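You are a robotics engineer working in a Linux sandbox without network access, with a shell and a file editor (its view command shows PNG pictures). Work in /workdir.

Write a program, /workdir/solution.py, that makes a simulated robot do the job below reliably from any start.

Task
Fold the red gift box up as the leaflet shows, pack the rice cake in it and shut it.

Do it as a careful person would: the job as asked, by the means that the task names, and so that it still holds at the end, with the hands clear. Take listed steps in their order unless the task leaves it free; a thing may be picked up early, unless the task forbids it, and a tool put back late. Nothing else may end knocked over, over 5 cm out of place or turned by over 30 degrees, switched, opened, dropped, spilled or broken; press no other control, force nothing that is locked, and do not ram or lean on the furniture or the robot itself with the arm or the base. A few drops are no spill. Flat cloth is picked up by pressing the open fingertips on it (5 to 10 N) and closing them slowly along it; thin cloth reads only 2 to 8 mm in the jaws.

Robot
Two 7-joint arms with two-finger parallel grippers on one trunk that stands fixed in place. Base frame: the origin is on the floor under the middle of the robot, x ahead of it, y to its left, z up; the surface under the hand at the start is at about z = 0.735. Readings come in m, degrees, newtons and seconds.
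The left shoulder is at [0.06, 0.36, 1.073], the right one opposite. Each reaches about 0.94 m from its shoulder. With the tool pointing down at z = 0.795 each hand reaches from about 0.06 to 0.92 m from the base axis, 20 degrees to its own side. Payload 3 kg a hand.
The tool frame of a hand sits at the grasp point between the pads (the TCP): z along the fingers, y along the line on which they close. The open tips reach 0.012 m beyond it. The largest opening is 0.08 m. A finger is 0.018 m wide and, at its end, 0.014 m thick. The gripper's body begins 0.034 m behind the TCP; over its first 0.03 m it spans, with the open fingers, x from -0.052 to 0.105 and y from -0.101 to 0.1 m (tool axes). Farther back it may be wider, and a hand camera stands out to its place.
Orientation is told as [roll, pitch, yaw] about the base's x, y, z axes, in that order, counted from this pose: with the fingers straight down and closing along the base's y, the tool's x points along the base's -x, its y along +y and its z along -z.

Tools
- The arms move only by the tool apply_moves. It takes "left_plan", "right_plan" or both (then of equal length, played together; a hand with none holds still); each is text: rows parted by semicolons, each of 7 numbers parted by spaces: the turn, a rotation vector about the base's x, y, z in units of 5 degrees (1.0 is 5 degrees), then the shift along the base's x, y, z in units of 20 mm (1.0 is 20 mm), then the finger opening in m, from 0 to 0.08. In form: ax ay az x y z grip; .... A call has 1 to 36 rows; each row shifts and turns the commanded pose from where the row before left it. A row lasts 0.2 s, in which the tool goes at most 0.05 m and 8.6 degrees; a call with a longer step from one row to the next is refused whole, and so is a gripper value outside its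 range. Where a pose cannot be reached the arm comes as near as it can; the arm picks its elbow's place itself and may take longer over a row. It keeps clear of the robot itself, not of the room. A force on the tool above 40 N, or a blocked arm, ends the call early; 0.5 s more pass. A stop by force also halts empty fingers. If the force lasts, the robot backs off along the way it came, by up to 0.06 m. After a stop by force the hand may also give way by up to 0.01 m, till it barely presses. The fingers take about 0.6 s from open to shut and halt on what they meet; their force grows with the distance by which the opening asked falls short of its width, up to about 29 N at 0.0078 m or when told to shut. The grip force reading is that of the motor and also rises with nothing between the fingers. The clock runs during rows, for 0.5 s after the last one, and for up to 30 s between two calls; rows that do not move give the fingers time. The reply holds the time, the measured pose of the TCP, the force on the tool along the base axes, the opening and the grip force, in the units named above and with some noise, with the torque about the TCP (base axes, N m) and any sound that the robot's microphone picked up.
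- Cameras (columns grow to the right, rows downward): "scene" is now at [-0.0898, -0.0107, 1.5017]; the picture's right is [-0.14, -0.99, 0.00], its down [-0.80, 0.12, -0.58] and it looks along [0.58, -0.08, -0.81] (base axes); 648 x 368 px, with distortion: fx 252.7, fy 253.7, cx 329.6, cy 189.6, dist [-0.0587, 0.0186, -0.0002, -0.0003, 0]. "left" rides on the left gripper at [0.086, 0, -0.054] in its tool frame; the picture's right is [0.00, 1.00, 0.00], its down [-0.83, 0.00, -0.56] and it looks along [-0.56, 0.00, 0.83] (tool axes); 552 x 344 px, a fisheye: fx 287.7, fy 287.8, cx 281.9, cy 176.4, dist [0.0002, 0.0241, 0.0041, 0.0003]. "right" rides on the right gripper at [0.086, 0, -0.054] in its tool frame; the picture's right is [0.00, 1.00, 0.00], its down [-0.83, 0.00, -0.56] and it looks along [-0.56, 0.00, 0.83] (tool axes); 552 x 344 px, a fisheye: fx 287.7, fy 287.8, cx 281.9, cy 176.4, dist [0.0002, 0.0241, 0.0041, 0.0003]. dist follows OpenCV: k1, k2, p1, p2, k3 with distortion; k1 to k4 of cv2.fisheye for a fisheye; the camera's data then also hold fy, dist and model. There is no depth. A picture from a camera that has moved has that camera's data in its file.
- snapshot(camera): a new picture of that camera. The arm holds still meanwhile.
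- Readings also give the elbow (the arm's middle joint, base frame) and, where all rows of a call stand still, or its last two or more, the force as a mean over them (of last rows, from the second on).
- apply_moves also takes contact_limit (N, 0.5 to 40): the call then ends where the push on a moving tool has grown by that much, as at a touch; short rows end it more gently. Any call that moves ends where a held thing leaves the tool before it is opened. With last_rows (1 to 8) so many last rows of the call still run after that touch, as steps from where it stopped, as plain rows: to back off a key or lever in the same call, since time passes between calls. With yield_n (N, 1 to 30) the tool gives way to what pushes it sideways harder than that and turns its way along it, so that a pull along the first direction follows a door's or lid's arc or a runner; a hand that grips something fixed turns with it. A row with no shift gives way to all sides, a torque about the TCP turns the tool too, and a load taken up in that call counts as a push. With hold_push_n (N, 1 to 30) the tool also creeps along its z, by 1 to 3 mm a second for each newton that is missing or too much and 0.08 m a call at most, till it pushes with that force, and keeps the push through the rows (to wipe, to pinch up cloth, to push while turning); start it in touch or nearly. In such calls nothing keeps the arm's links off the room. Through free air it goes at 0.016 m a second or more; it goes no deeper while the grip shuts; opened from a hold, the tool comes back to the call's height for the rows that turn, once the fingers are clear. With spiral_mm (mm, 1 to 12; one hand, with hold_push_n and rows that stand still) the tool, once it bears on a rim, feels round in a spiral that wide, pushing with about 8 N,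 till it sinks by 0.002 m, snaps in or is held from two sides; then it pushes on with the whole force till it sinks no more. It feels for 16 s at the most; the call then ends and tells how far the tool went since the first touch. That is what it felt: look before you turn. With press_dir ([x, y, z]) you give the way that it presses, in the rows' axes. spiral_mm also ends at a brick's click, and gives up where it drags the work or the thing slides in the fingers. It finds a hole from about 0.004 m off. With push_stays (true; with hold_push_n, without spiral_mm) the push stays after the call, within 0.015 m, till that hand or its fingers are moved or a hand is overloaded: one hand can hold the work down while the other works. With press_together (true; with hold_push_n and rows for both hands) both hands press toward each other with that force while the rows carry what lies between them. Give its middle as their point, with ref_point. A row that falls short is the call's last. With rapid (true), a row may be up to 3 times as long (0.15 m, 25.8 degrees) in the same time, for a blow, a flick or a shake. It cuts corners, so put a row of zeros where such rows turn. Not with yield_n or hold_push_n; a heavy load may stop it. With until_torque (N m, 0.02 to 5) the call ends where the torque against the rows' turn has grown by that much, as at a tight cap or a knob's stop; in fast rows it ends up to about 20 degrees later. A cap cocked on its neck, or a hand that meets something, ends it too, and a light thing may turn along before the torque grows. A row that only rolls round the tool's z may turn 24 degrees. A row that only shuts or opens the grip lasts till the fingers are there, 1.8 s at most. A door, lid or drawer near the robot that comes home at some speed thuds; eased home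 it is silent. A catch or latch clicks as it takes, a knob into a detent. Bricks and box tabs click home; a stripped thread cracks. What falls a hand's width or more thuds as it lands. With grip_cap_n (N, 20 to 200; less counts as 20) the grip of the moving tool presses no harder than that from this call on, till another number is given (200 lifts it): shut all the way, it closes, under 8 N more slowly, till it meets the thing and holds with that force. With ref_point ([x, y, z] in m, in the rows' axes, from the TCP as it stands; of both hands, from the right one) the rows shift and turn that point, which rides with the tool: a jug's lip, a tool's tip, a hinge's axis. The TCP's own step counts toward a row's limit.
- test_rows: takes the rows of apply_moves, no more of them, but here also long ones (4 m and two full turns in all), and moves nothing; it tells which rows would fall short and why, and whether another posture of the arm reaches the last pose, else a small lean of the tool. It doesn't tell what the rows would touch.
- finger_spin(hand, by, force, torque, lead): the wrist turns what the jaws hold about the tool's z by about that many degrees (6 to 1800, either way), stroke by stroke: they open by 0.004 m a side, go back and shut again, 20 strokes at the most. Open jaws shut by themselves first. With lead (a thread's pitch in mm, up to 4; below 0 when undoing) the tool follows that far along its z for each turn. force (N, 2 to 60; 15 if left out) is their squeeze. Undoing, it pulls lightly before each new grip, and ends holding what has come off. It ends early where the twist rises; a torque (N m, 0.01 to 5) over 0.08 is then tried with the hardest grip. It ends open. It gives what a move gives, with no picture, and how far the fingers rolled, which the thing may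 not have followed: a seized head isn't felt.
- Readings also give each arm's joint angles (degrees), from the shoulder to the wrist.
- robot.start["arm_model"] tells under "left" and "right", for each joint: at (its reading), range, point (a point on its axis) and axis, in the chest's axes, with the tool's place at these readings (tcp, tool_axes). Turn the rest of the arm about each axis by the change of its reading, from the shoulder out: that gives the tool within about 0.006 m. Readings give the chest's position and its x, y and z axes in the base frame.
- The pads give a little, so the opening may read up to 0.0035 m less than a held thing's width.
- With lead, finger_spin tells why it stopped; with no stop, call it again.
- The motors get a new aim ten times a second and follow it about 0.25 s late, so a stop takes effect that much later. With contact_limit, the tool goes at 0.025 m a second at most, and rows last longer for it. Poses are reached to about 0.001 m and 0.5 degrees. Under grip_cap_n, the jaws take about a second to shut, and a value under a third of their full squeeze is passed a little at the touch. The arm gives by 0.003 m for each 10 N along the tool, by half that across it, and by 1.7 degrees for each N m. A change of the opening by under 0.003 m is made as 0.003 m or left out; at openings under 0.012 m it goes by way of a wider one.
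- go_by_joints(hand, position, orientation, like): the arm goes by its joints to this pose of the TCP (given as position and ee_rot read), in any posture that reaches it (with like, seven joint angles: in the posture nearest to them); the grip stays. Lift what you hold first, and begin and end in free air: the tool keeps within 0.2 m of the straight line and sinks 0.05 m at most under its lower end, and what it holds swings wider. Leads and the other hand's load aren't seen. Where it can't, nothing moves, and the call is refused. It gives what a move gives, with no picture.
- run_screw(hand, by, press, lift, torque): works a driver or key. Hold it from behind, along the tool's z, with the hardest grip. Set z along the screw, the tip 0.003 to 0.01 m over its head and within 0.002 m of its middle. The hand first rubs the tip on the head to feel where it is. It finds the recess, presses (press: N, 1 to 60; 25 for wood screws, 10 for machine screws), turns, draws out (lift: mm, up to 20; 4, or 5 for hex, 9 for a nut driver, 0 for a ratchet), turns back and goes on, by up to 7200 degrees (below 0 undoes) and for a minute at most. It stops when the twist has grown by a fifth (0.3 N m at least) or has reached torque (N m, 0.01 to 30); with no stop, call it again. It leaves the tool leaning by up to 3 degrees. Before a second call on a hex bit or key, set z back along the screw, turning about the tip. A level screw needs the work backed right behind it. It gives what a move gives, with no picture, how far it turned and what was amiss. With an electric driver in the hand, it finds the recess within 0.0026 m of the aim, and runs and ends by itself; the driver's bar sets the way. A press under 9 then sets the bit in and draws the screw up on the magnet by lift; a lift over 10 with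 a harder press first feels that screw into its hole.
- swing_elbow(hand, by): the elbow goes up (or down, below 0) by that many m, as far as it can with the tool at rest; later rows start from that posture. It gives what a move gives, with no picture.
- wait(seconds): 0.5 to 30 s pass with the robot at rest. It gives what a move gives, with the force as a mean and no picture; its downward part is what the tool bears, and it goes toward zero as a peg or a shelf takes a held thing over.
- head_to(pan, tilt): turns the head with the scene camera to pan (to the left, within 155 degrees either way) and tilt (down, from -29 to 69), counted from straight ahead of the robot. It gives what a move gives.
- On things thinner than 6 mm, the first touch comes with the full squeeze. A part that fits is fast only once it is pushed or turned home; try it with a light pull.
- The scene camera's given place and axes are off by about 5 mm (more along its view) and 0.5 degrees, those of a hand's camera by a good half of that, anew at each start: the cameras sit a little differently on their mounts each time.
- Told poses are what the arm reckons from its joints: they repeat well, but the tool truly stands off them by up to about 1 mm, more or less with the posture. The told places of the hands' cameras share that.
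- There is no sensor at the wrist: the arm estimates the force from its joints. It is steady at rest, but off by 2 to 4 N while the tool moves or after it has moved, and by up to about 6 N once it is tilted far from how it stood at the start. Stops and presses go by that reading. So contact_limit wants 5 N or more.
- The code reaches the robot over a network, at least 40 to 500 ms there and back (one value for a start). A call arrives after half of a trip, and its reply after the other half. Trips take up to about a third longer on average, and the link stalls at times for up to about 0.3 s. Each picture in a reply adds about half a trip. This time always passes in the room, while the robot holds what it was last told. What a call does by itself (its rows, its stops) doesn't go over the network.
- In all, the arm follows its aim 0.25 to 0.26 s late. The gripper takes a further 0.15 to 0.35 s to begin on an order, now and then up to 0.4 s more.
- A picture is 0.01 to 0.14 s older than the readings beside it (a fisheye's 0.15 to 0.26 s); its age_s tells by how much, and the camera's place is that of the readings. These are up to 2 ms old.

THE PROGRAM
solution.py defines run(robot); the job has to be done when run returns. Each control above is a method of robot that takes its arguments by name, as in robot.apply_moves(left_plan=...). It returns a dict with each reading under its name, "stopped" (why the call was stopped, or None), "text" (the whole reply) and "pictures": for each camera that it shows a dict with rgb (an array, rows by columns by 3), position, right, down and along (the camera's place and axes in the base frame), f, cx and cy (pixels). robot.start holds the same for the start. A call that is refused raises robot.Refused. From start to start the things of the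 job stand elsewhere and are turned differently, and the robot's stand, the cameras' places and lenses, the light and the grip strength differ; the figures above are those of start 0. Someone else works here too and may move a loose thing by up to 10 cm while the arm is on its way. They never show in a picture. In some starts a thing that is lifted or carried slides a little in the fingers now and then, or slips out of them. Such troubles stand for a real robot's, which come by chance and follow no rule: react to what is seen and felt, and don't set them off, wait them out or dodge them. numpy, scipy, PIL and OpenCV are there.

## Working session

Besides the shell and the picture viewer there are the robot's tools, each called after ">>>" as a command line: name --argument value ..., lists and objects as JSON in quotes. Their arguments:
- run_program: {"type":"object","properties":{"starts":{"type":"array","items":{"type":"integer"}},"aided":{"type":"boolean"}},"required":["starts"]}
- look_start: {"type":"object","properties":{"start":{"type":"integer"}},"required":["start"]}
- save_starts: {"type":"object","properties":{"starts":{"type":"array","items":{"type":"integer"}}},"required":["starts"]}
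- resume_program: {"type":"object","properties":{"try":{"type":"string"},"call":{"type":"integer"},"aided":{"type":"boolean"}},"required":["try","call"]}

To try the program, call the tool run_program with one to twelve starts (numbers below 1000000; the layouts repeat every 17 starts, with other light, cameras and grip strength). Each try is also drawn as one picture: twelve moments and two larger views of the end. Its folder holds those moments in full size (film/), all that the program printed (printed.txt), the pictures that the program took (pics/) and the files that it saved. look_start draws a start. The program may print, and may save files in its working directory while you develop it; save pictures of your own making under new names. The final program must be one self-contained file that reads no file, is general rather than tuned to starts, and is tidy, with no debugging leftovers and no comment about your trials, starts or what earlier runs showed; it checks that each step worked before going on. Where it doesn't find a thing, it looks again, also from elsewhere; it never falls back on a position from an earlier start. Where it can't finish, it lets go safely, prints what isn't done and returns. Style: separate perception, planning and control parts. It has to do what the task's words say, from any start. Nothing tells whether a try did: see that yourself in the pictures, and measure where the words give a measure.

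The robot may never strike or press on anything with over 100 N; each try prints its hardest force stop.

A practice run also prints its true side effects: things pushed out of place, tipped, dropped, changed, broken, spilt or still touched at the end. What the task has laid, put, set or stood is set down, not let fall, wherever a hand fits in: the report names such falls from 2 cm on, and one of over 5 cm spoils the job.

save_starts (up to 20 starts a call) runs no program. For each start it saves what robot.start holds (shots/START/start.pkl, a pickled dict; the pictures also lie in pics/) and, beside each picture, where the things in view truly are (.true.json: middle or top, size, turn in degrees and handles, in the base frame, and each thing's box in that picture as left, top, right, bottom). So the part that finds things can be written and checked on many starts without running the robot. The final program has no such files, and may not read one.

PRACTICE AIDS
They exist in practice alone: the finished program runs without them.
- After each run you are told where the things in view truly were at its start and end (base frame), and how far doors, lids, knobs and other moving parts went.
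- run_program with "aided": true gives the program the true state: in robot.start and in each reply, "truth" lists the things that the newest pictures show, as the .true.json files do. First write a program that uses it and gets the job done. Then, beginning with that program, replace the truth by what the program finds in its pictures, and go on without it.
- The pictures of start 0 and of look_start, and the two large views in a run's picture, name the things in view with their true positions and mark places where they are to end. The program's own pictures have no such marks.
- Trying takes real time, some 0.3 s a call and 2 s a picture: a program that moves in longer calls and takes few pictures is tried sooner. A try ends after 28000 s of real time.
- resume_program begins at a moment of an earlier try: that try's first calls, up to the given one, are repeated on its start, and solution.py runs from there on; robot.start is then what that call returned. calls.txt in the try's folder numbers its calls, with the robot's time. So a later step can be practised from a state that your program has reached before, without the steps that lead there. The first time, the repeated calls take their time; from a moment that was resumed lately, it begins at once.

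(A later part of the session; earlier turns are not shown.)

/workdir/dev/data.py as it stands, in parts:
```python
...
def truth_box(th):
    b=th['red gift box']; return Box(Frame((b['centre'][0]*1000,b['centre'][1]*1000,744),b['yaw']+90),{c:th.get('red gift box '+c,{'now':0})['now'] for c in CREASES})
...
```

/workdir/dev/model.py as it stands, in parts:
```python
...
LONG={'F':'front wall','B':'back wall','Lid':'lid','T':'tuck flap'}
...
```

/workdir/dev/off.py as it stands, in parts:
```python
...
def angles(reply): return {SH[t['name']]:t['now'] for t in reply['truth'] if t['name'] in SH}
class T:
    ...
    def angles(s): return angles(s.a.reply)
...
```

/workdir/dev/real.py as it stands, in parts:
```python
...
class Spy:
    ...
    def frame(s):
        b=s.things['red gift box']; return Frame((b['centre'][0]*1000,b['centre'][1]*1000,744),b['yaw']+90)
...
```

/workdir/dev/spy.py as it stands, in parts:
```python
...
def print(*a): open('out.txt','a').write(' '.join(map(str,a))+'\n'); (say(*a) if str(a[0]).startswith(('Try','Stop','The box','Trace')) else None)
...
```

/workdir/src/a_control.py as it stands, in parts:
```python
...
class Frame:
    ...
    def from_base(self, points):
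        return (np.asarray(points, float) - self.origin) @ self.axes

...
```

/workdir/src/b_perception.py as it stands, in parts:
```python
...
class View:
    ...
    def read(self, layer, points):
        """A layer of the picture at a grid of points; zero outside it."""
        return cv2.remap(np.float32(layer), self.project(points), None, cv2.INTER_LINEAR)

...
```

```bash
cd /workdir; cat dev/spy.py; cat dev/lg3.py; for s in 102 103 105 106 107 109 117; do echo "== $s"; grep -v '^ *$' runs/046_start$s/printed.txt | cut -c1-200 | head -12; done
```

```text
# ---- development driver ----
import json,traceback,time
say=print
def print(*a): open('out.txt','a').write(' '.join(map(str,a))+'\n'); (say(*a) if str(a[0]).startswith(('Try','Stop','The box','Trace')) else None)
np.set_printoptions(precision=0,suppress=True,linewidth=200)
LONG={'F':'front wall','B':'back wall','Lid':'lid','T':'tuck flap'}
for n_,w_ in (('l','left'),('r','right')):
    LONG.update({n_+'fe':w_+' front ear',n_+'be':w_+' back ear',n_+'w':w_+' lid wing',n_+'o':w_+' outer wall',n_+'t':w_+' wall top',n_+'i':w_+' inner wall'})
SH={v:k for k,v in LONG.items()}
def dump(f,d): open(f,'a').write(json.dumps(d,default=lambda a:a.tolist() if hasattr(a,'tolist') else [a.origin,a.yaw])+'\n')
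class Spy:
    def __init__(s,robot):
        s.robot=robot; s.start=robot.start; s.Refused=robot.Refused; s.n=RESUME['n'] if RESUME else 0; s.things={}; s.when={}; s.notes=[]; s.see(robot.start); s.was={}
    def see(s,r):
        for t in r.get('truth',[]): k=t['name'].replace('red gift box ',''); s.things[k]=t; s.when[k]=s.n
    def __getattr__(s,name):
        def call(**k):
            r=getattr(s.robot,name)(**k); s.n+=1; s.see(r); s.notes+=['HOP']*(name in('go_by_joints','swing_elbow'))
            for l in r['text'].split('\n') if name!='snapshot' else ():
                key=l.split(':')[0]
                if not(key.startswith(('left_','right_','chest','head','time_s','stopped','stops so')) or 'allow a turn' in key): s.notes.append(l[:160])
            if r.get('stopped'): s.notes.append('STOP '+r['stopped'][:110])
            dump('log.jsonl',{'n':s.n,'call':name,'args':k,**{k:v for k,v in r.items() if k not in('pictures','arm_model')}})
            return r
        return call
    def box(s):
        b=s.things['red gift box']; return Box(Frame((b['centre'][0]*1000,b['centre'][1]*1000,744),b['yaw']+90),{c:s.things.get(c,{'now':0})['now'] for c in CREASES})
    def cake(s): c=s.things['rice cake']; return Cake(np.array(c['centre'])*1000,c['yaw'],0)
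    def fresh(s,k): return s.when.get(k,-9)>s.n-3
    def line(s,f):
        if 'red gift box' not in s.things: return ''
        b=s.box(); A=b.angles; t=' '.join('%s=%.0f'%(SH[k],A[k]) for k in CREASES if abs(A[k]-s.was.get(k,0))>2); s.was={k:(v if abs(v-s.was.get(k,0))>2 else s.was.get(k,0)) for k,v in A.items()}
        return 'd%s y%.0f t%d | %s'%(f.from_base(b.frame.origin)[:2],b.frame.yaw-f.yaw,s.things['red gift box']['tilt'],t)
NAMES=[]
def named(n,f):
    def w(*a,**k):
        r=f(*a,**k)
        if isinstance(r,list) and r and isinstance(r[0],Beat): NAMES.append(n)
        return r
    return w
for n_ in PLANS: globals()[n_]=named(n_,globals()[n_])
play0=Arms.play
def play(s,f,beats,later=(),**k):
    name='+'.join(NAMES)+('~' if f.side<0 else ''); NAMES.clear(); SPY.notes=[]; err=''
    try: play0(s,f,beats,later,**k)
    except Trouble as e: err=' TROUBLE '+str(e)[:160]; raise
    finally:
        R=s.reply; g=JOB.box.frame if JOB.box else GROUND
        print('%d %s t=%.0f %s | %s %s%s'%(SPY.n,name,R['time_s'],SPY.line(g),' '.join('%s%s g%.1f/%.0f'%(h[0],np.array(R[h+'_force'])@g.axes,R[h+'_finger_gap']*1000,R[h+'_grip_force']) for h in HANDS),' '.join(SPY.notes),err))
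Arms.play=play
def guarded(f,*a):
    try: return f(*a)
    except Exception: print(traceback.format_exc())
def berr(b,t): return np.r_[t.frame.from_base(b.frame.origin)[:2],b.frame.yaw-t.frame.yaw]
locate0,find_cake0,held0,inside0,calibrate0=locate_box,find_cake,find_held_cake,cake_is_inside,Eyes.calibrate
def locate_box(guess,views,changed,*a):
    t0=time.process_time(); b=guarded(locate0,guess,views,changed,*a); dt=time.process_time()-t0
    dump('looks.jsonl',{'n':SPY.n,'what':'box','guess':guess,'changed':changed,'more':a,'mounts':JOB.eyes.mounts,'got':b})
    if not SPY.things:
        print('    look',SPY.n,b and berr(b,guess),b and ' '.join('%s=%.0f'%(SH[c],b.angles[c]) for c in CREASES if c in changed or abs(b.angles[c]-guess.angles[c])>4)); return b
    t=SPY.box(); t=t._replace(angles={c:a if SPY.fresh(c) else (b or guess).angles[c] for c,a in t.angles.items()})
    wrong=[c for c in CREASES if b and abs(b.angles[c]-t.angles[c])>(5 if SH[c] in('F','B','Lid') else 12)]
    helped=ASSIST and SPY.fresh('red gift box') and (not b or np.abs(berr(b,t)*[1,1,1.5]).max()>3.5 or any(c in changed or SH[c] in('F','B','Lid') for c in wrong))
    print('    look %d %.1fs guess%s got%s %s %s'%(SPY.n,dt,berr(guess,t),b and berr(b,t),' '.join('%s%+.0f'%(SH[c],b.angles[c]-t.angles[c]) for c in wrong),'ASSIST'*bool(helped)))
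    return t if helped else b
def cake_report(what,c,limit,extra):
    dump('looks.jsonl',{'n':SPY.n,'what':what,'mounts':JOB.eyes.mounts,'got':c,**extra})
    if 'rice cake' not in SPY.things: print('   ',what,SPY.n,c and (c.centre,round(c.yaw))); return c
    t=SPY.cake(); e=c and np.r_[c.centre-t.centre,(c.yaw-t.yaw+90)%180-90]; helped=ASSIST and SPY.fresh('rice cake') and (not c or np.abs(e).max()>limit)
    print('   ',what,SPY.n,t.centre,'t%d'%SPY.things['rice cake']['tilt'],'err',e,'ASSIST'*bool(helped)); return t if helped else c
def find_cake(views,board,near,radius): return cake_report('cake',guarded(find_cake0,views,board,near,radius),8,{'board':board,'near':near,'radius':radius})
follow0,down0=follow_cake,lid_is_down
def follow_cake(views,board,cake): return cake_report('follow',guarded(follow0,views,board,cake),8,{'board':board,'before':cake})
def lid_is_down(box,views):
    r=down0(box,views); print('    down',r); return r
def find_held_cake(views,jaws): return cake_report('held',guarded(held0,views,jaws),6,{'jaws':jaws})
def cake_is_inside(box,views):
    r=guarded(inside0,box,views); dump('looks.jsonl',{'n':SPY.n,'what':'inside','guess':box,'mounts':JOB.eyes.mounts,'got':bool(r)})
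    if 'rice cake' not in SPY.things: print('    inside',r); return r
    p=SPY.box().frame.from_base(SPY.cake().centre); t=abs(p[0])<30 and abs(p[1])<30 and p[2]<32
    print('    inside',r,p,'ASSIST'*bool(ASSIST and t!=r)); return t if ASSIST else r
def calibrate(s,blank,views):
    b=calibrate0(s,blank,views); print('    calibrate',SPY.n,b and (berr(b,SPY.box()) if SPY.things else b.frame.origin),*[m*[1,1,1,570,570,570] for m in s.mounts.values()]); return b
Eyes.calibrate=calibrate
init0=Job.__init__
def init(s,robot):
    global JOB; JOB=s; init0(s,robot)
    if RESUME:
        s.box=Box(Frame(*RESUME['box'][0]),RESUME['box'][1]); s.board=Frame(*RESUME['board']); s.cake=Cake(np.array(RESUME['cake'][0]),*RESUME['cake'][1:])
        s.seen=s.box.angles; s.eyes.mounts={k:np.array(v) for k,v in RESUME['mounts'].items()}; s.arms.aim={h:Pose(np.array(p),np.array(R),g) for h,(p,R,g) in RESUME['aim'].items()}
Job.__init__=init
def staged(i,name,f):
    def w(s):
        if RESUME and i<RESUME['stage'] or i>UNTIL: return
        dump('state.jsonl',{'n':SPY.n,'stage':i,'box':s.box,'board':s.board,'cake':s.cake,'mounts':s.eyes.mounts,'aim':s.arms.aim}); f(s)
    return w
for i_,n_ in enumerate(STAGES): setattr(Job,n_,staged(i_,n_,getattr(Job,n_)))
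run0=run
def run(robot):
    global SPY; SPY=Spy(robot); guarded(run0,SPY)
"""lg3.py run n0 n1: per-call truth and hand poses in the true box frame"""
exec(open('/workdir/dev/off.py').read()); exec(open('/workdir/dev/data.py').read())
run,a,b=sys.argv[1],int(sys.argv[2]),int(sys.argv[3]); keys=sys.argv[4].split(',') if len(sys.argv)>4 else ['F','B','Lid','T','lw','rw']
th={}; f0=None
for r in map(json.loads,open(run+'/log.jsonl')):
    for t in r.get('truth',[]): th[t['name']]=t
    if a<=r['n']<=b and r['call']!='snapshot':
        B=truth_box(th); f0=f0 or B.frame
        H=' '.join('%s%s g%.1f/%.0f f%s'%(h[0],B.frame.from_base(np.array(r[h+'_position'])*1000),r[h+'_finger_gap']*1000,r[h+'_grip_force'],np.array(r[h+'_force'])@B.frame.axes) for h in HANDS)
        print(r['n'],r['call'][:5],'d%s y%.1f'%(f0.from_base(B.frame.origin)[:2],B.frame.yaw-f0.yaw),' '.join('%s=%.0f'%(k,B.angles[LONG[k]]) for k in keys),H,(r.get('stopped') or '')[:40])
== 102
Trying to fold the right double wall: it has not worked yet.
Trying to shut the lid: it has not worked yet.
The box is folded, packed and shut.
== 103
Trying to guide the wings into the box: it has not worked yet.
The box is folded, packed and shut.
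== 105
Trying to fold the right double wall: it has not worked yet.
Trying to pack the rice cake: it has not worked yet.
The box is folded, packed and shut.
== 106
The box is folded, packed and shut.
== 107
Trying to fold the right double wall: it has not worked yet.
Trying to pick the rice cake up: the rice cake is out of sight.
Trying to pick the rice cake up: the rice cake is out of sight.
Trying to pick the rice cake up: the rice cake is out of sight.
Stopped: could not pick the rice cake up. Not done: packing the rice cake, lid wings and tuck flap, shutting the lid.
== 109
The box is folded, packed and shut.
== 117
Trying to ease the back crease: a hand fell short.
The box is folded, packed and shut.
```

```bash
cd /workdir; wc runs/046_start102/out.txt; cut -c1-220 runs/046_start102/out.txt | sed -n 1,30p; grep -n "Trying" runs/046_start*/out.txt
```

```text
  138  2200 11291 runs/046_start102/out.txt
7 survey t=13 d[ 1. -1.] y1 t0 |  | l[-1. -0. -1.] g75.9/0 r[ 1. -2.  0.] g75.9/0 HOP
11 survey t=18 d[ 1. -1.] y1 t0 |  | l[-1.  0.  0.] g75.9/0 r[ 0. -1.  1.] g75.9/0 
    calibrate 14 [-1. -0.  0.] [ 2. -1.  4.  2.  3.  2.] [-0.  2.  1.  0.  2.  1.] [ 3. -1.  6. -1.  2. -1.]
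    cake 14 [488.  83. 765.] t0 err [-1. -0. -2. -0.] 
15 over_cake t=23 d[1. 0.] y-0 t0 |  | l[-1.  1. -1.] g71.9/0 r[-0. -1. -1.] g75.9/0 
    cake 18 [488.  83. 765.] t0 err [-1. -1. -2.  0.] 
19 over_cake t=26 d[1. 0.] y-0 t0 |  | l[-1.  0. -0.] g71.9/0 r[-1. -1. -0.] g75.9/0 
    follow 22 [577.  52. 765.] t0 err [-2. -0. -2. -1.] 
23 over_cake t=29 d[1. 0.] y-0 t0 |  | l[-1. -0. -1.] g71.9/0 r[-1. -1. -1.] g75.9/0 
    follow 26 [577.  52. 765.] t0 err [-1. -1. -2. -1.] 
27 over_cake t=31 d[1. 0.] y-0 t0 |  | l[-1.  1.  0.] g71.9/0 r[ 0. -1. -1.] g75.9/0 
28 astride_cake t=34 d[1. 0.] y-0 t0 |  | l[-1.  0. -1.] g71.9/0 r[ 0. -1. -1.] g75.9/0 
    follow 31 [577.  52. 765.] t0 err [ 0. -1. -2.  2.] 
32 lift_cake t=38 d[1. 0.] y-0 t0 |  | l[-2. -0. -4.] g35.6/8 r[ 1. -1. -1.] g75.9/0 
33 set_cake_down t=42 d[1. 0.] y-0 t0 |  | l[-0.  2. -2.] g59.7/0 r[ 1. -1. -1.] g75.9/0 
34 over_cake t=44 d[1. 0.] y-0 t0 |  | l[-1.  2. -2.] g71.9/0 r[-0. -1. -1.] g75.9/0 
    cake 37 [592. 153. 756.] t0 err [-1. -1. -0. -0.] 
38 survey t=48 d[1. 0.] y-0 t0 |  | l[-1.  3. -1.] g75.9/0 r[0. 0. 0.] g75.9/0 
40 slide_forward+slide_forward+slide_forward t=56 d[-46.   0.] y1 t0 |  | l[-0.  1. -1.] g76.6/0 r[-1. -1.  1.] g75.9/0 HOP
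    look 43 0.5s guess[-1. -0. -1.] got[ 0.  0. -0.]  
44 touch_blank t=62 d[-0. -0.] y0 t0 |  | l[-1.  2. -1.] g76.6/0 r[-3. -1. 17.] g75.9/0 
45 bear_down t=62 d[-0. -0.] y0 t0 |  | l[-1.  2. -1.] g76.6/0 r[-4. -2. 22.] g75.9/0 
46 ease_back_crease t=70 d[3. 1.] y-1 t2 | B=2 | l[ 0. -0.  1.] g23.8/0 r[-1. -2. 21.] g75.9/0 
47 touch_blank t=72 d[2. 1.] y-1 t0 | B=11 | l[1. 1. 2.] g23.8/0 r[-4. -3. 20.] g76.2/0 
48 bear_down t=73 d[2. 1.] y-1 t0 |  | l[1. 1. 2.] g23.8/0 r[-6. -4. 28.] g76.2/1 
49 leave_front_edge t=75 d[2. 1.] y-1 t0 |  | l[ 1.  2. -0.] g23.8/0 r[-6. -3. 28.] g76.2/1 
    look 52 1.4s guess[ 1. -1.  1.] got[-0.  0.  0.]  
53 fold_front_wall t=84 d[ 4. -0.] y-1 t0 | F=64 | l[ 2.  3. -0.] g23.8/0 r[-1. -3. 27.] g76.2/0 
    look 56 1.6s guess[-2.  0.  1.] got[-0.  0.  0.]  
57 hold_side_flap t=91 d[ 0. -0.] y1 t0 |  | l[-1.  4. 14.] g45.9/0 r[-0. -2. 26.] g76.2/1 
runs/046_start102/out.txt:66:Trying to fold the right double wall: it has not worked yet.
runs/046_start102/out.txt:130:Trying to shut the lid: it has not worked yet.
runs/046_start103/out.txt:102:Trying to guide the wings into the box: it has not worked yet.
runs/046_start105/out.txt:51:Trying to fold the right double wall: it has not worked yet.
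runs/046_start105/out.txt:90:Trying to pack the rice cake: it has not worked yet.
runs/046_start107/out.txt:51:Trying to fold the right double wall: it has not worked yet.
runs/046_start107/out.txt:87:Trying to pick the rice cake up: the rice cake is out of sight.
runs/046_start107/out.txt:98:Trying to pick the rice cake up: the rice cake is out of sight.
runs/046_start107/out.txt:109:Trying to pick the rice cake up: the rice cake is out of sight.
runs/046_start116/out.txt:81:Trying to pick the rice cake up: it has not worked yet.
runs/046_start116/out.txt:91:Trying to pick the rice cake up: it has not worked yet.
runs/046_start116/out.txt:103:Trying to pack the rice cake: it has not worked yet.
runs/046_start117/out.txt:10:Trying to ease the back crease: a hand fell short.
```

```bash
cd /workdir; cut -c1-240 runs/046_start102/out.txt | sed -n 54,82p; echo; cut -c1-240 runs/046_start105/out.txt | sed -n 40,62p; echo; cut -c1-240 runs/046_start107/out.txt | sed -n 40,62p
```

```text
    look 106 1.0s guess[ 1. -0.  0.] got[-0. -0.  0.]  
107 swing_lid~ t=193 d[-2. -0.] y-0 t0 | B=82 Lid=6 ro=34 | l[ 0.  1. -0.] g43.9/0 r[1. 3. 5.] g2.6/44 
    look 110 1.1s guess[-2.  0.  0.] got[1. 1. 0.]  
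112 bar_side~ t=205 d[12. -1.] y-2 t0 | F=87 B=89 Lid=1 lfe=90 lbe=90 lo=90 lt=90 ro=14 | l[-3. 11. 18.] g0.0/34 r[ 5. -0.  4.] g2.6/44 
113 let_go_lid~ t=208 d[12. -2.] y-2 t0 | B=87 | l[-3.  6. 16.] g0.0/34 r[1. 1. 2.] g39.9/0 
115 park t=214 d[13. -3.] y-2 t0 | B=84 | l[-2.  5. 16.] g0.0/34 r[ 2.  1. -2.] g39.9/0 HOP
    look 118 2.5s guess[2. 3. 2.] got[-1.  0.  0.]  
121 roll_side t=229 d[ 3. -0.] y1 t0 | F=85 rfe=74 ro=28 rt=25 | l[-4.  2. 16.] g0.0/34 r[-0. -2.  0.] g47.9/0 HOP
122 seat_side t=231 d[ 3. -0.] y1 t0 | rfe=79 ro=26 rt=23 | l[-4.  1. 15.] g0.0/34 r[ 1. -1. -1.] g23.8/0 
123 squeeze_side t=233 d[ 3. -0.] y1 t0 | rfe=89 | l[-3.  2. 15.] g0.0/34 r[ 0. -0. -1.] g7.6/0 
124 leave_side t=237 d[ 4. -1.] y1 t0 | rfe=73 | l[-3.  1. 14.] g0.0/34 r[2. 1. 1.] g39.6/0 
    look 127 2.7s guess[-3.  1. -1.] got[-1.  0.  0.]  
Trying to fold the right double wall: it has not worked yet.
129 roll_side t=251 d[ 2. -0.] y-0 t0 | rfe=89 rbe=89 ro=88 rt=92 ri=50 | l[-2. -1. 13.] g0.0/34 r[1. 2. 2.] g48.2/1 
130 seat_side t=252 d[ 2. -0.] y-0 t0 | rt=90 ri=74 | l[-1. -1. 13.] g0.0/34 r[ 0.  7. -1.] g22.4/4 
131 squeeze_side t=255 d[ 2. -1.] y-0 t0 | ro=90 rt=71 ri=109 | l[-1.  0. 13.] g0.0/34 r[-2. -5.  4.] g9.2/19 
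132 press_side+squeeze_side t=257 d[ 2. -1.] y-0 t0 | rt=84 ri=97 | l[-1.  1. 13.] g0.0/34 r[-1. -6. 25.] g9.6/20 heard: click
133 squeeze_side t=260 d[ 2. -0.] y-0 t0 | F=88 B=88 | l[-1.  1. 13.] g0.0/34 r[-0. -1.  0.] g9.2/44 
134 leave_side t=264 d[ 2. -0.] y-0 t0 |  | l[-1.  1. 14.] g0.0/34 r[3. 1. 0.] g40.3/0 
    look 137 0.5s guess[-2.  0.  0.] got[-1.  0.  1.]  
138 take_lid~ t=273 d[ 1. -0.] y-1 t0 |  | l[-2.  1. 13.] g0.0/34 r[ 2.  4. -0.] g3.0/44 
139 lift_bar~ t=276 d[-0. -1.] y0 t0 | lfe=83 lo=46 lt=54 | l[1. 1. 0.] g0.0/34 r[2. 2. 0.] g2.6/44 
140 set_gap~ t=277 d[-0. -0.] y0 t0 |  | l[0. 2. 1.] g0.0/34 r[2. 2. 1.] g29.7/0 
    look 143 0.8s guess[ 0.  0. -0.] got[0. 0. 0.]  
144 retake_lid~ t=281 d[ 1. -0.] y-0 t0 |  | l[0. 2. 0.] g0.0/34 r[2. 2. 1.] g3.0/44 
145 roll_side~ t=289 d[2. 0.] y-0 t0 | lfe=89 lo=88 lt=97 li=46 | l[-1.  1.  2.] g47.9/1 r[2. 2. 1.] g2.6/44 
146 seat_side~ t=290 d[2. 4.] y-1 t1 | li=63 | l[ 3. -3. -0.] g24.4/3 r[1. 6. 1.] g3.0/44 
147 squeeze_side~ t=292 d[ 3. -1.] y-0 t0 | lt=71 li=110 | l[-2.  0.  2.] g9.2/9 r[3. 1. 0.] g2.6/44 
148 press_side+squeeze_side~ t=295 d[ 3. -1.] y-0 t0 | lt=82 li=98 | l[-2.  3. 17.] g9.6/13 r[2. 1. 0.] g2.6/44 heard: click

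81 swing_lid~ t=179 d[-5. -1.] y-1 t0 | B=81 Lid=5 lo=42 | l[-0. -1. -1.] g43.8/0 r[4. 1. 3.] g2.9/40 
    look 84 0.9s guess[0. 1. 1.] got[1. 0. 1.]  
86 bar_side~ t=191 d[13. -0.] y-3 t0 | F=87 B=89 Lid=-1 lfe=90 lbe=90 lo=90 lt=90 ro=14 | l[-4.  8. 13.] g0.0/31 r[ 6. -1.  1.] g2.9/40 
87 let_go_lid~ t=195 d[14. -1.] y-2 t0 | B=84 | l[-1.  6. 13.] g0.0/30 r[3. 2. 0.] g39.9/0 
88 park t=200 d[14. -1.] y-2 t0 |  | l[-2.  5. 12.] g0.0/31 r[-1.  2.  2.] g39.9/0 
    look 91 2.9s guess[1. 1. 2.] got[-1.  0. -0.]  
94 roll_side t=218 d[ 4. -1.] y1 t0 | rfe=74 ro=28 rt=24 | l[-4.  1. 13.] g0.0/30 r[-1.  2.  2.] g48.2/0 HOP
95 seat_side t=219 d[ 4. -1.] y1 t0 | rfe=78 ro=25 | l[-4.  0. 13.] g0.0/30 r[ 3.  3. -0.] g24.2/0 
96 squeeze_side t=221 d[ 4. -1.] y1 t0 | rfe=90 | l[-4.  1. 13.] g0.0/31 r[ 2.  2. -1.] g6.4/1 
97 leave_side t=225 d[ 4. -1.] y1 t0 | rfe=73 | l[-3.  2. 13.] g0.0/30 r[1. 2. 2.] g40.5/0 
    look 100 2.0s guess[-4.  1. -1.] got[-1.  0.  0.]  
Trying to fold the right double wall: it has not worked yet.
102 roll_side t=240 d[ 2. -0.] y-0 t0 | rfe=89 rbe=89 ro=89 rt=92 ri=52 | l[-3. -1. 12.] g0.0/31 r[1. 2. 3.] g47.7/0 
103 seat_side t=241 d[ 2. -0.] y-1 t0 | ri=72 | l[-2. -0. 12.] g0.0/30 r[ 1.  7. -1.] g24.5/3 
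104 squeeze_side t=243 d[ 2. -0.] y-0 t0 | lbe=93 rt=70 ri=111 | l[-2.  0. 12.] g0.0/30 r[-1.  2.  4.] g9.2/12 
105 press_side+squeeze_side t=246 d[ 2. -0.] y-0 t0 | B=87 lbe=89 rt=84 ri=97 | l[-2.  0. 12.] g0.0/31 r[-0. -4. 20.] g9.4/16 heard: click
106 squeeze_side t=248 d[ 2. -0.] y-0 t0 | rt=90 ri=91 | l[-2.  0. 12.] g0.0/31 r[2. 1. 0.] g9.4/40 
107 leave_side t=253 d[ 2. -0.] y-0 t0 |  | l[-3.  0. 13.] g0.0/31 r[-1.  0. -0.] g40.5/0 
    look 110 0.5s guess[-2.  0.  0.] got[-1.  0.  0.]  
111 take_lid~ t=262 d[ 1. -0.] y-1 t0 |  | l[-1.  1. 13.] g0.0/30 r[1. 1. 0.] g2.9/40 
112 lift_bar~ t=265 d[ 1. -0.] y-0 t0 | lfe=83 lbe=83 lo=46 lt=53 | l[-1. -1. -2.] g0.0/30 r[ 1.  2. -2.] g2.9/40 
113 set_gap~ t=266 d[ 1. -0.] y-0 t0 |  | l[-1. -1. -2.] g0.0/31 r[ 1.  2. -2.] g30.0/0 
    look 116 1.0s guess[-1.  0.  0.] got[ 0. -0.  0.]  

80 swing_lid~ t=137 d[-4.  0.] y-0 t0 | B=81 Lid=6 | l[-0. -2. -1.] g43.7/0 r[4. 0. 6.] g2.8/33 
    look 83 0.9s guess[-1. -0.  0.] got[ 1. -0.  0.]  
85 bar_side~ t=148 d[12. -1.] y-2 t0 | F=86 B=87 Lid=1 lfe=90 lbe=90 lo=90 lt=90 ro=18 | l[-5.  6. 17.] g0.0/25 r[ 4. -3.  7.] g2.8/34 
86 let_go_lid~ t=151 d[13. -2.] y-2 t0 |  | l[-3.  2. 14.] g0.0/25 r[2. 0. 1.] g40.0/0 
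87 park t=156 d[13. -3.] y-2 t0 | B=84 | l[-2. -0. 13.] g0.0/25 r[2. 2. 2.] g40.0/0 
    look 90 2.5s guess[2. 3. 2.] got[-0. -0.  0.]  
92 roll_side t=170 d[3. 0.] y1 t0 | rfe=73 ro=29 rt=22 | l[-4. -4. 15.] g0.0/25 r[1. 1. 2.] g48.4/0 
93 seat_side t=171 d[3. 0.] y1 t0 | rfe=77 ro=26 | l[-4. -4. 15.] g0.0/25 r[0. 3. 2.] g24.2/0 
94 squeeze_side t=172 d[3. 0.] y1 t0 | rfe=88 | l[-4. -4. 15.] g0.0/25 r[0. 2. 2.] g6.5/0 
95 leave_side t=177 d[3. 0.] y1 t0 | rfe=72 | l[-3. -2. 15.] g0.0/25 r[ 1. -1.  1.] g39.7/0 
    look 98 2.7s guess[-3. -0. -1.] got[-1. -0.  1.]  
Trying to fold the right double wall: it has not worked yet.
100 roll_side t=190 d[1. 0.] y-1 t0 | rfe=89 rbe=89 ro=88 rt=92 ri=50 | l[-2. -3. 15.] g0.0/25 r[2. 0. 3.] g48.4/0 
101 seat_side t=191 d[1. 0.] y-1 t0 | ri=72 | l[-2. -3. 15.] g0.0/25 r[0. 8. 0.] g25.4/3 
102 squeeze_side t=192 d[ 2. -1.] y-1 t0 | rt=70 ri=110 | l[-1. -2. 15.] g0.0/26 r[ 0. -2.  6.] g9.3/22 
103 press_side+squeeze_side t=195 d[ 2. -1.] y-1 t0 | B=87 rt=86 ri=94 | l[-1. -2. 15.] g0.0/25 r[ 1. -3. 21.] g9.6/13 heard: click
104 squeeze_side t=198 d[2. 0.] y-1 t0 |  | l[-1. -2. 15.] g0.0/25 r[ 1. -2.  3.] g9.3/34 
105 leave_side t=202 d[2. 0.] y-1 t0 |  | l[ 0. -2. 14.] g0.0/25 r[1. 2. 1.] g40.3/0 
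    look 108 0.5s guess[-2. -0.  1.] got[-0. -1.  1.]  
109 take_lid~ t=211 d[0. 1.] y-1 t0 |  | l[ 0. -2. 14.] g0.0/25 r[ 1. -1.  4.] g2.8/34 
110 lift_bar~ t=213 d[0. 0.] y0 t0 | lfe=83 lbe=83 lo=46 lt=54 | l[ 1. -2.  1.] g0.0/25 r[2. 1. 4.] g2.8/34 
111 set_gap~ t=214 d[-1. -0.] y0 t0 |  | l[ 2. -2.  0.] g0.0/25 r[2. 1. 4.] g29.8/0 
    look 114 1.1s guess[ 1.  0. -0.] got[ 1. -1.  0.]  
```

```bash
cd /workdir; cat > dev/x3.py <<'E'
exec(open('/workdir/dev/off.py').read()); exec(open('/workdir/dev/data.py').read())
import glob,re
for run in sorted(glob.glob('runs/'+sys.argv[1])):
    L=open(run+'/out.txt').read().split('\n')
    ns=[int(l.split()[0]) for l in L if re.match(r'\d+ roll_side ',l)]
    if not ns: continue
    th={}; out=[]
    for r in map(json.loads,open(run+'/log.jsonl')):
        prev=dict(th)
        for t in r.get('truth',[]): th[t['name']]=t
        if ns[0]-3<=r['n']<=ns[0] and r['call']=='apply_moves':
            if not out: B=truth_box(prev); out.append(' '.join('%s=%.0f'%(k,B.angles[LONG[k]]) for k in 'F B rfe rbe ro rt ri'.split()))
            B=truth_box(th); out.append(' '.join('%s=%.0f'%(k,B.angles[LONG[k]]) for k in 'rfe rbe ro rt ri'.split())+' r%s'%B.frame.from_base(np.array(r['right_position'])*1000))
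    print(run[-8:],len(ns),' | '.join(out))
E
python3 dev/x3.py '046_*'; python3 dev/x3.py '036_*'
```

```text
start102 2 F=87 B=83 rfe=69 rbe=71 ro=14 rt=1 ri=1 | rfe=70 rbe=71 ro=23 rt=26 ri=0 r[-19. -90.  62.] | rfe=74 rbe=71 ro=28 rt=25 ri=0 r[-19. -84.  34.]
start103 1 F=85 B=83 rfe=70 rbe=72 ro=18 rt=1 ri=1 | rfe=90 rbe=90 ro=90 rt=85 ri=10 r[-18. -91.  63.] | rfe=89 rbe=89 ro=89 rt=92 ri=49 r[-19. -84.  35.]
start105 2 F=87 B=83 rfe=68 rbe=70 ro=14 rt=1 ri=1 | rfe=70 rbe=70 ro=23 rt=24 ri=0 r[-19. -90.  61.] | rfe=74 rbe=70 ro=28 rt=24 ri=0 r[-19. -83.  34.]
start106 1 F=86 B=86 rfe=69 rbe=71 ro=14 rt=1 ri=1 | rfe=90 rbe=90 ro=90 rt=84 ri=11 r[-17. -90.  63.] | rfe=89 rbe=89 ro=89 rt=92 ri=49 r[-17. -83.  35.]
start107 2 F=86 B=84 rfe=68 rbe=70 ro=18 rt=1 ri=1 | rfe=68 rbe=70 ro=24 rt=24 ri=0 r[-20. -92.  62.] | rfe=73 rbe=70 ro=29 rt=22 ri=0 r[-20. -84.  34.]
start109 1 F=84 B=83 rfe=71 rbe=76 ro=26 rt=1 ri=1 | rfe=90 rbe=90 ro=90 rt=85 ri=10 r[-20. -91.  62.] | rfe=89 rbe=89 ro=88 rt=92 ri=50 r[-19. -84.  34.]
start110 1 F=84 B=83 rfe=68 rbe=70 ro=15 rt=1 ri=1 | rfe=90 rbe=90 ro=90 rt=85 ri=11 r[-17. -91.  62.] | rfe=89 rbe=89 ro=88 rt=92 ri=50 r[-17. -84.  34.]
start112 1 F=84 B=86 rfe=69 rbe=74 ro=20 rt=1 ri=1 | rfe=90 rbe=90 ro=90 rt=84 ri=11 r[-18. -91.  63.] | rfe=89 rbe=89 ro=89 rt=93 ri=50 r[-18. -84.  34.]
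start114 1 F=85 B=83 rfe=71 rbe=75 ro=25 rt=1 ri=1 | rfe=90 rbe=90 ro=90 rt=85 ri=11 r[-18. -92.  62.] | rfe=89 rbe=89 ro=88 rt=92 ri=51 r[-17. -85.  34.]
start116 1 F=83 B=83 rfe=71 rbe=72 ro=27 rt=1 ri=1 | rfe=90 rbe=90 ro=90 rt=84 ri=11 r[-19. -91.  63.] | rfe=89 rbe=89 ro=88 rt=92 ri=50 r[-19. -84.  35.]
start117 1 F=85 B=83 rfe=70 rbe=71 ro=21 rt=1 ri=1 | rfe=90 rbe=90 ro=90 rt=85 ri=11 r[-20. -89.  62.] | rfe=89 rbe=89 ro=88 rt=92 ri=48 r[-19. -82.  34.]
start118 1 F=85 B=83 rfe=70 rbe=71 ro=16 rt=1 ri=1 | rfe=90 rbe=90 ro=90 rt=84 ri=11 r[-19. -92.  63.] | rfe=89 rbe=89 ro=88 rt=92 ri=49 r[-18. -84.  35.]
_start10 1 F=86 B=83 rfe=69 rbe=71 ro=19 rt=1 ri=1 | rfe=90 rbe=90 ro=90 rt=60 ri=11 r[-17. -96.  79.] | rfe=89 rbe=89 ro=88 rt=92 ri=51 r[-17. -84.  34.]
_start11 1 F=85 B=87 rfe=70 rbe=77 ro=23 rt=1 ri=1 | rfe=90 rbe=90 ro=90 rt=60 ri=12 r[-16. -95.  79.] | rfe=89 rbe=89 ro=90 rt=91 ri=50 r[-16. -83.  34.]
_start12 2 F=88 B=86 rfe=69 rbe=70 ro=14 rt=6 ri=1 | rfe=72 rbe=70 ro=25 rt=25 ri=-0 r[-19. -97.  80.] | rfe=74 rbe=70 ro=28 rt=22 ri=-0 r[-18. -86.  34.]
_start13 1 F=86 B=83 rfe=69 rbe=75 ro=21 rt=2 ri=2 | rfe=90 rbe=90 ro=90 rt=60 ri=13 r[-15. -96.  79.] | rfe=89 rbe=89 ro=89 rt=92 ri=51 r[-15. -84.  34.]
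_start14 1 F=87 B=84 rfe=70 rbe=70 ro=19 rt=1 ri=1 | rfe=90 rbe=90 ro=90 rt=60 ri=11 r[-18. -95.  80.] | rfe=89 rbe=89 ro=90 rt=93 ri=49 r[-17. -83.  34.]
6_start2 1 F=85 B=85 rfe=69 rbe=71 ro=18 rt=1 ri=1 | rfe=90 rbe=90 ro=90 rt=59 ri=12 r[-15. -97.  80.] | rfe=89 rbe=89 ro=90 rt=92 ri=50 r[-15. -84.  35.]
6_start4 1 F=85 B=83 rfe=68 rbe=77 ro=22 rt=1 ri=1 | rfe=90 rbe=90 ro=90 rt=59 ri=12 r[-15. -98.  80.] | rfe=89 rbe=89 ro=89 rt=92 ri=50 r[-16. -85.  35.]
6_start6 1 F=84 B=87 rfe=70 rbe=77 ro=25 rt=1 ri=1 | rfe=90 rbe=90 ro=90 rt=58 ri=12 r[-16. -95.  80.] | rfe=89 rbe=89 ro=89 rt=92 ri=49 r[-15. -83.  35.]
6_start9 1 F=86 B=85 rfe=70 rbe=71 ro=19 rt=1 ri=1 | rfe=90 rbe=90 ro=90 rt=59 ri=12 r[-19. -96.  80.] | rfe=89 rbe=89 ro=89 rt=93 ri=50 r[-18. -83.  35.]
```

```bash
cd /workdir; cut -c1-240 runs/046_start102/out.txt | sed -n 114,140p; echo; cut -c1-240 runs/046_start103/out.txt | sed -n 96,116p; echo; cut -c1-240 runs/046_start105/out.txt | sed -n 74,106p; echo; cut -c1-300 runs/046_start117/out.txt | sed -n 5,20p
```

```text
208 let_go_lid~ t=408 d[ 1. -1.] y-1 t0 | Lid=-11 | l[2. 2. 2.] g9.2/44 r[ 1.  2. -1.] g39.9/0 
    look 211 1.2s guess[-1.  1.  1.] got[-0. -0.  1.]  
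214 fold_wing t=424 d[1. 1.] y0 t0 | Lid=-19 rw=71 | l[-0.  1.  0.] g9.2/45 r[1. 2. 1.] g59.7/0 HOP
    look 217 1.2s guess[-1. -1. -0.] got[-1. -1. -1.]  
218 park t=428 d[1. 1.] y1 t0 |  | l[1. 1. 1.] g9.2/44 r[1. 0. 0.] g39.9/0 
219 leave_side~ t=432 d[1. 0.] y1 t0 |  | l[ 0. -0. -1.] g40.3/0 r[1. 2. 0.] g39.9/0 
    look 222 0.9s guess[-1. -0. -1.] got[-1.  1. -0.]  
225 take_wings+wings_in+crease_lid t=448 d[-9. -9.] y-1 t0 | Lid=29 lw=86 rw=86 | l[-1.  1.  1.] g35.0/0 r[1. 1. 2.] g34.7/0 HOP
    look 228 1.3s guess[5. 9. 1.] got[1. 1. 0.]  
229 hold_wall_top~ t=456 d[6. 1.] y3 t0 | Lid=40 | l[-1.  2.  1.] g35.0/0 r[-1. -2. 18.] g39.9/0 
    look 232 0.5s guess[-3. -1. -3.] got[-1.  1. -1.]  
236 take_ridge+lower_lid+tuck_in+press_lid~ t=476 d[-0.  0.] y2 t0 | Lid=71 T=102 lw=88 rw=88 | l[0. 1. 1.] g30.7/0 r[ 1.  4. 22.] g39.9/0 STOP stopped in row 8 (left hand): the held thing left the tool; the commanded pose is now the measur
237 park t=479 d[-0.  0.] y2 t0 |  | l[1. 1. 1.] g30.7/0 r[ 2.  1. -0.] g39.9/0 
238 park~ t=481 d[-0.  0.] y2 t0 |  | l[0. 1. 1.] g39.6/0 r[2. 1. 2.] g39.9/0 
    look 241 1.0s guess[ 5. -0. -2.] got[-0.  0. -0.] Lid+12 T-14 
    down False
Trying to shut the lid: it has not worked yet.
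245 hold_wall_top~ t=488 d[ 0. -0.] y0 t0 |  | l[-0.  2.  0.] g39.6/0 r[-3.  1. 15.] g39.6/0 
    look 248 0.5s guess[-0.  0. -0.] got[-1. -0. -1.] Lid-27 T-55 
250 take_ridge+lower_lid+tuck_in+press_lid~ t=501 d[19.  1.] y-8 t0 | Lid=91 T=88 | l[-0.  0.  0.] g31.4/0 r[ 3.  0. 10.] g39.9/2 
251 park t=503 d[18.  2.] y-9 t0 |  | l[ 1.  2. -1.] g31.4/0 r[1. 2. 1.] g39.9/0 
252 park~ t=506 d[18.  2.] y-9 t0 |  | l[-0.  1.  0.] g40.3/0 r[1. 1. 1.] g39.9/0 
    look 255 1.1s guess[-13.  -5.   9.] got[-1. -0.  0.]  
    down True
The box is folded, packed and shut.

    look 181 1.2s guess[ 0. -1. -0.] got[-1. -1. -0.]  
182 park t=316 d[1. 1.] y0 t0 |  | l[ 1. -1.  0.] g9.5/42 r[2. 1. 1.] g39.8/0 
183 leave_side~ t=320 d[1. 1.] y-1 t0 |  | l[ 0. -1. -0.] g39.5/0 r[ 1. -0. -1.] g39.8/0 
    look 186 1.0s guess[-1. -1.  1.] got[-1. -1.  0.]  
188 take_wings+wings_in+crease_lid t=334 d[-8. 13.] y-0 t0 | B=91 Lid=19 lw=79 rw=79 | l[-0. -3. -1.] g34.2/0 r[ 2.  1. -1.] g34.7/0 
    look 191 0.9s guess[  4. -13.   0.] got[ 2.  0. -0.]  
Trying to guide the wings into the box: it has not worked yet.
192 take_wings+wings_in+crease_lid t=342 d[-4. -6.] y-1 t0 | F=90 Lid=33 T=62 lw=87 rw=87 | l[ 1. -1. -0.] g34.2/0 r[ 1.  1. -0.] g34.7/0 
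    look 195 1.5s guess[0. 6. 1.] got[ 1.  0. -0.]  
196 hold_wall_top~ t=349 d[ 2. -0.] y1 t0 | Lid=41 | l[ 1. -2.  1.] g34.2/0 r[-3. -2. 22.] g39.8/1 
    look 199 0.4s guess[ 1.  0. -1.] got[ 1.  0. -1.]  
202 take_ridge+lower_lid+tuck_in+press_lid~ t=366 d[ 1. -0.] y1 t0 | Lid=90 T=89 | l[ 2. -1. -1.] g30.5/0 r[ 3. -2. 18.] g39.8/0 STOP stopped in row 11 (left hand): the held thing left the tool; the commanded pose is now the measured one
203 park t=368 d[ 0. -0.] y1 t0 |  | l[ 1. -1.  0.] g30.5/0 r[2. 2. 0.] g39.8/0 
204 park~ t=370 d[ 0. -0.] y1 t0 |  | l[ 2. -1. -0.] g39.5/0 r[2. 0. 1.] g39.8/0 
    look 207 0.7s guess[ 5.  0. -1.] got[ 0.  0. -1.]  
    down True
The box is folded, packed and shut.

    look 132 1.2s guess[ 0. -0.  0.] got[-0.  1.  1.]  
134 push_lid_back~ t=327 d[-1. -1.] y-1 t0 | F=90 Lid=-51 | l[-1. -3. -1.] g40.0/0 r[-0.  2.  2.] g9.4/40 
    look 137 0.8s guess[1. 1. 1.] got[1. 1. 0.]  
138 leave_side t=334 d[-1. -1.] y-0 t0 | rt=88 | l[-2. -0. -0.] g40.0/0 r[ 2.  4. -1.] g40.5/0 
    look 141 0.4s guess[1. 1. 0.] got[ 1. -0.  0.]  
142 over_cake t=338 d[-1.  0.] y-0 t0 |  | l[-0. -0. -2.] g72.0/0 r[1. 3. 1.] g40.5/0 
    cake 145 [550.  29. 765.] t0 err [-2. -1. -2. -0.] 
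146 over_cake t=342 d[-1.  0.] y-0 t0 |  | l[-2. -1. -0.] g72.0/0 r[1. 3. 1.] g40.5/0 
    follow 149 [550.  29. 765.] t0 err [-1. -2. -2. -1.] 
150 over_cake t=345 d[-1.  0.] y-0 t0 |  | l[-2.  1. -1.] g72.0/0 r[ 1.  2. -0.] g40.5/0 
151 astride_cake t=348 d[-1.  0.] y-0 t0 |  | l[-1. -1.  0.] g72.0/0 r[ 1.  2. -0.] g40.5/0 
    follow 154 [550.  29. 765.] t0 err [-0. -2. -0. -1.] 
155 lift_cake t=353 d[-1.  0.] y-0 t0 |  | l[ 3. -0. -4.] g35.8/8 r[ 1.  1. -0.] g40.5/0 
157 bring_cake+lay_cake t=359 d[-1.  0.] y-0 t0 |  | l[ 0.  1. -0.] g34.0/0 r[-1.  1.  0.] g40.5/0 STOP stopped in row 4 (left hand): the held thing left the tool; the commanded pose is now the measured one
    look 160 0.5s guess[ 1. -0.  0.] got[ 1. -0.  0.]  
    inside False [ 84. 236.  21.] 
Trying to pack the rice cake: it has not worked yet.
164 over_cake t=366 d[-1.  0.] y-0 t0 |  | l[-1. -0. -0.] g72.0/0 r[1. 2. 1.] g40.5/0 
    cake 167 [543.  33. 765.] t0 err [-2. -2. -1. -0.] 
168 over_cake t=370 d[-1.  0.] y-0 t0 |  | l[-0.  1.  0.] g72.0/0 r[1. 3. 1.] g40.5/0 
    follow 171 [543.  33. 765.] t0 err [-1. -3. -1.  0.] 
172 over_cake t=373 d[-1.  0.] y-0 t0 |  | l[-1. -0.  0.] g72.0/0 r[0. 3. 1.] g40.5/0 
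173 astride_cake t=376 d[-1.  0.] y-0 t0 |  | l[-2.  0. -0.] g72.0/0 r[0. 3. 1.] g40.5/0 
    follow 176 [543.  33. 765.] t0 err [-1. -2. -0.  0.] 
177 lift_cake t=380 d[-1.  0.] y-0 t0 |  | l[-1.  1. -4.] g35.8/8 r[0. 4. 1.] g40.5/0 
178 bring_cake+lay_cake t=385 d[-1.  0.] y-0 t0 |  | l[-0.  1. -2.] g36.0/8 r[ 0.  3. -1.] g40.5/0 
    held 181 [ 451. -198.  869.] t14 err [-1. -6. -1.  0.] 
182 lay_cake t=391 d[1. 0.] y-0 t0 |  | l[-1.  0. -2.] g48.0/0 r[0. 3. 0.] g40.5/0 
    look 185 0.5s guess[-1. -0.  0.] got[ 0. -1.  0.]  
    inside True [15.  6. 23.] 
189 park~ t=397 d[-0.  1.] y-0 t0 |  | l[-2. -1. -2.] g40.0/0 r[1. 2. 2.] g40.5/0 
191 take_lid~ t=408 d[-0.  1.] y-0 t0 | Lid=-49 | l[-1. -1. -1.] g40.0/0 r[ 0. -0. -0.] g2.8/40 HOP
192 set_lid~ t=411 d[3. 1.] y-0 t0 | Lid=-6 | l[-0. -1. -0.] g40.0/0 r[0. 0. 1.] g2.8/40 

14 slide_forward+slide_forward+slide_forward t=22 d[-46.  -0.] y1 t0 |  | l[-0.  2.  1.] g75.6/0 r[0. 1. 1.] g75.6/0 
    look 17 0.5s guess[-2.  0. -1.] got[ 0.  1. -1.]  
18 touch_blank t=28 d[-0. -1.] y1 t0 |  | l[-1.  0.  0.] g75.6/0 r[-4. -5. 19.] g75.2/0 
19 ease_back_crease t=31 d[-0. -1.] y1 t0 |  | l[0. 1. 1.] g23.6/0 r[-4. -5. 21.] g75.2/0 left hand out of reach, approached as far as the arm can: row 10 (row 10: the arm would meet the robot's body; short by 0.004 m and 0.0 degrees) TROUBLE a hand fell short
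20  t=32 d[-0. -1.] y1 t0 |  | l[0. 0. 2.] g23.6/0 r[-2. -1. 34.] g75.2/0 
Trying to ease the back crease: a hand fell short.
21 draw_back t=35 d[-0. -1.] y1 t0 |  | l[-0.  0.  1.] g23.6/0 r[-1. -1. 33.] g75.2/0 
    look 24 3.1s guess[ 0.  1. -1.] got[-0.  1. -0.]  
25 touch_blank t=41 d[ 0. -2.] y0 t0 |  | l[-1. -0.  2.] g23.6/0 r[-6. -4. 35.] g75.4/0 
26 bear_down t=42 d[ 0. -2.] y0 t0 |  | l[-1. -0.  2.] g23.6/0 r[-4. -3. 24.] g75.4/0 
27 ease_back_crease t=47 d[ 1. -1.] y0 t2 | B=2 | l[ 2. -0.  2.] g23.8/0 r[-2. -2. 25.] g75.4/0 
29 touch_blank t=51 d[ 1. -1.] y-1 t0 | B=11 | l[0. 1. 2.] g23.6/0 r[-7. -3. 27.] g75.6/0 STOP stopped in row 6 (right hand): the force on the tool passed its limit at 41 N (the readings are from after the
30 leave_front_edge t=53 d[ 1. -1.] y-1 t0 |  | l[-1.  0.  1.] g23.6/0 r[-7. -3. 28.] g75.6/0 
    look 33 1.5s guess[2. 1. 1.] got[-0.  2.  0.]  
34 fold_front_wall t=62 d[ 4. -1.] y-0 t0 | F=64 | l[-0.  2.  1.] g23.6/0 r[-3. -1. 27.] g75.6/0 
    look 37 1.6s guess[-2.  1.  0.] got[-1.  1. -1.]  
```

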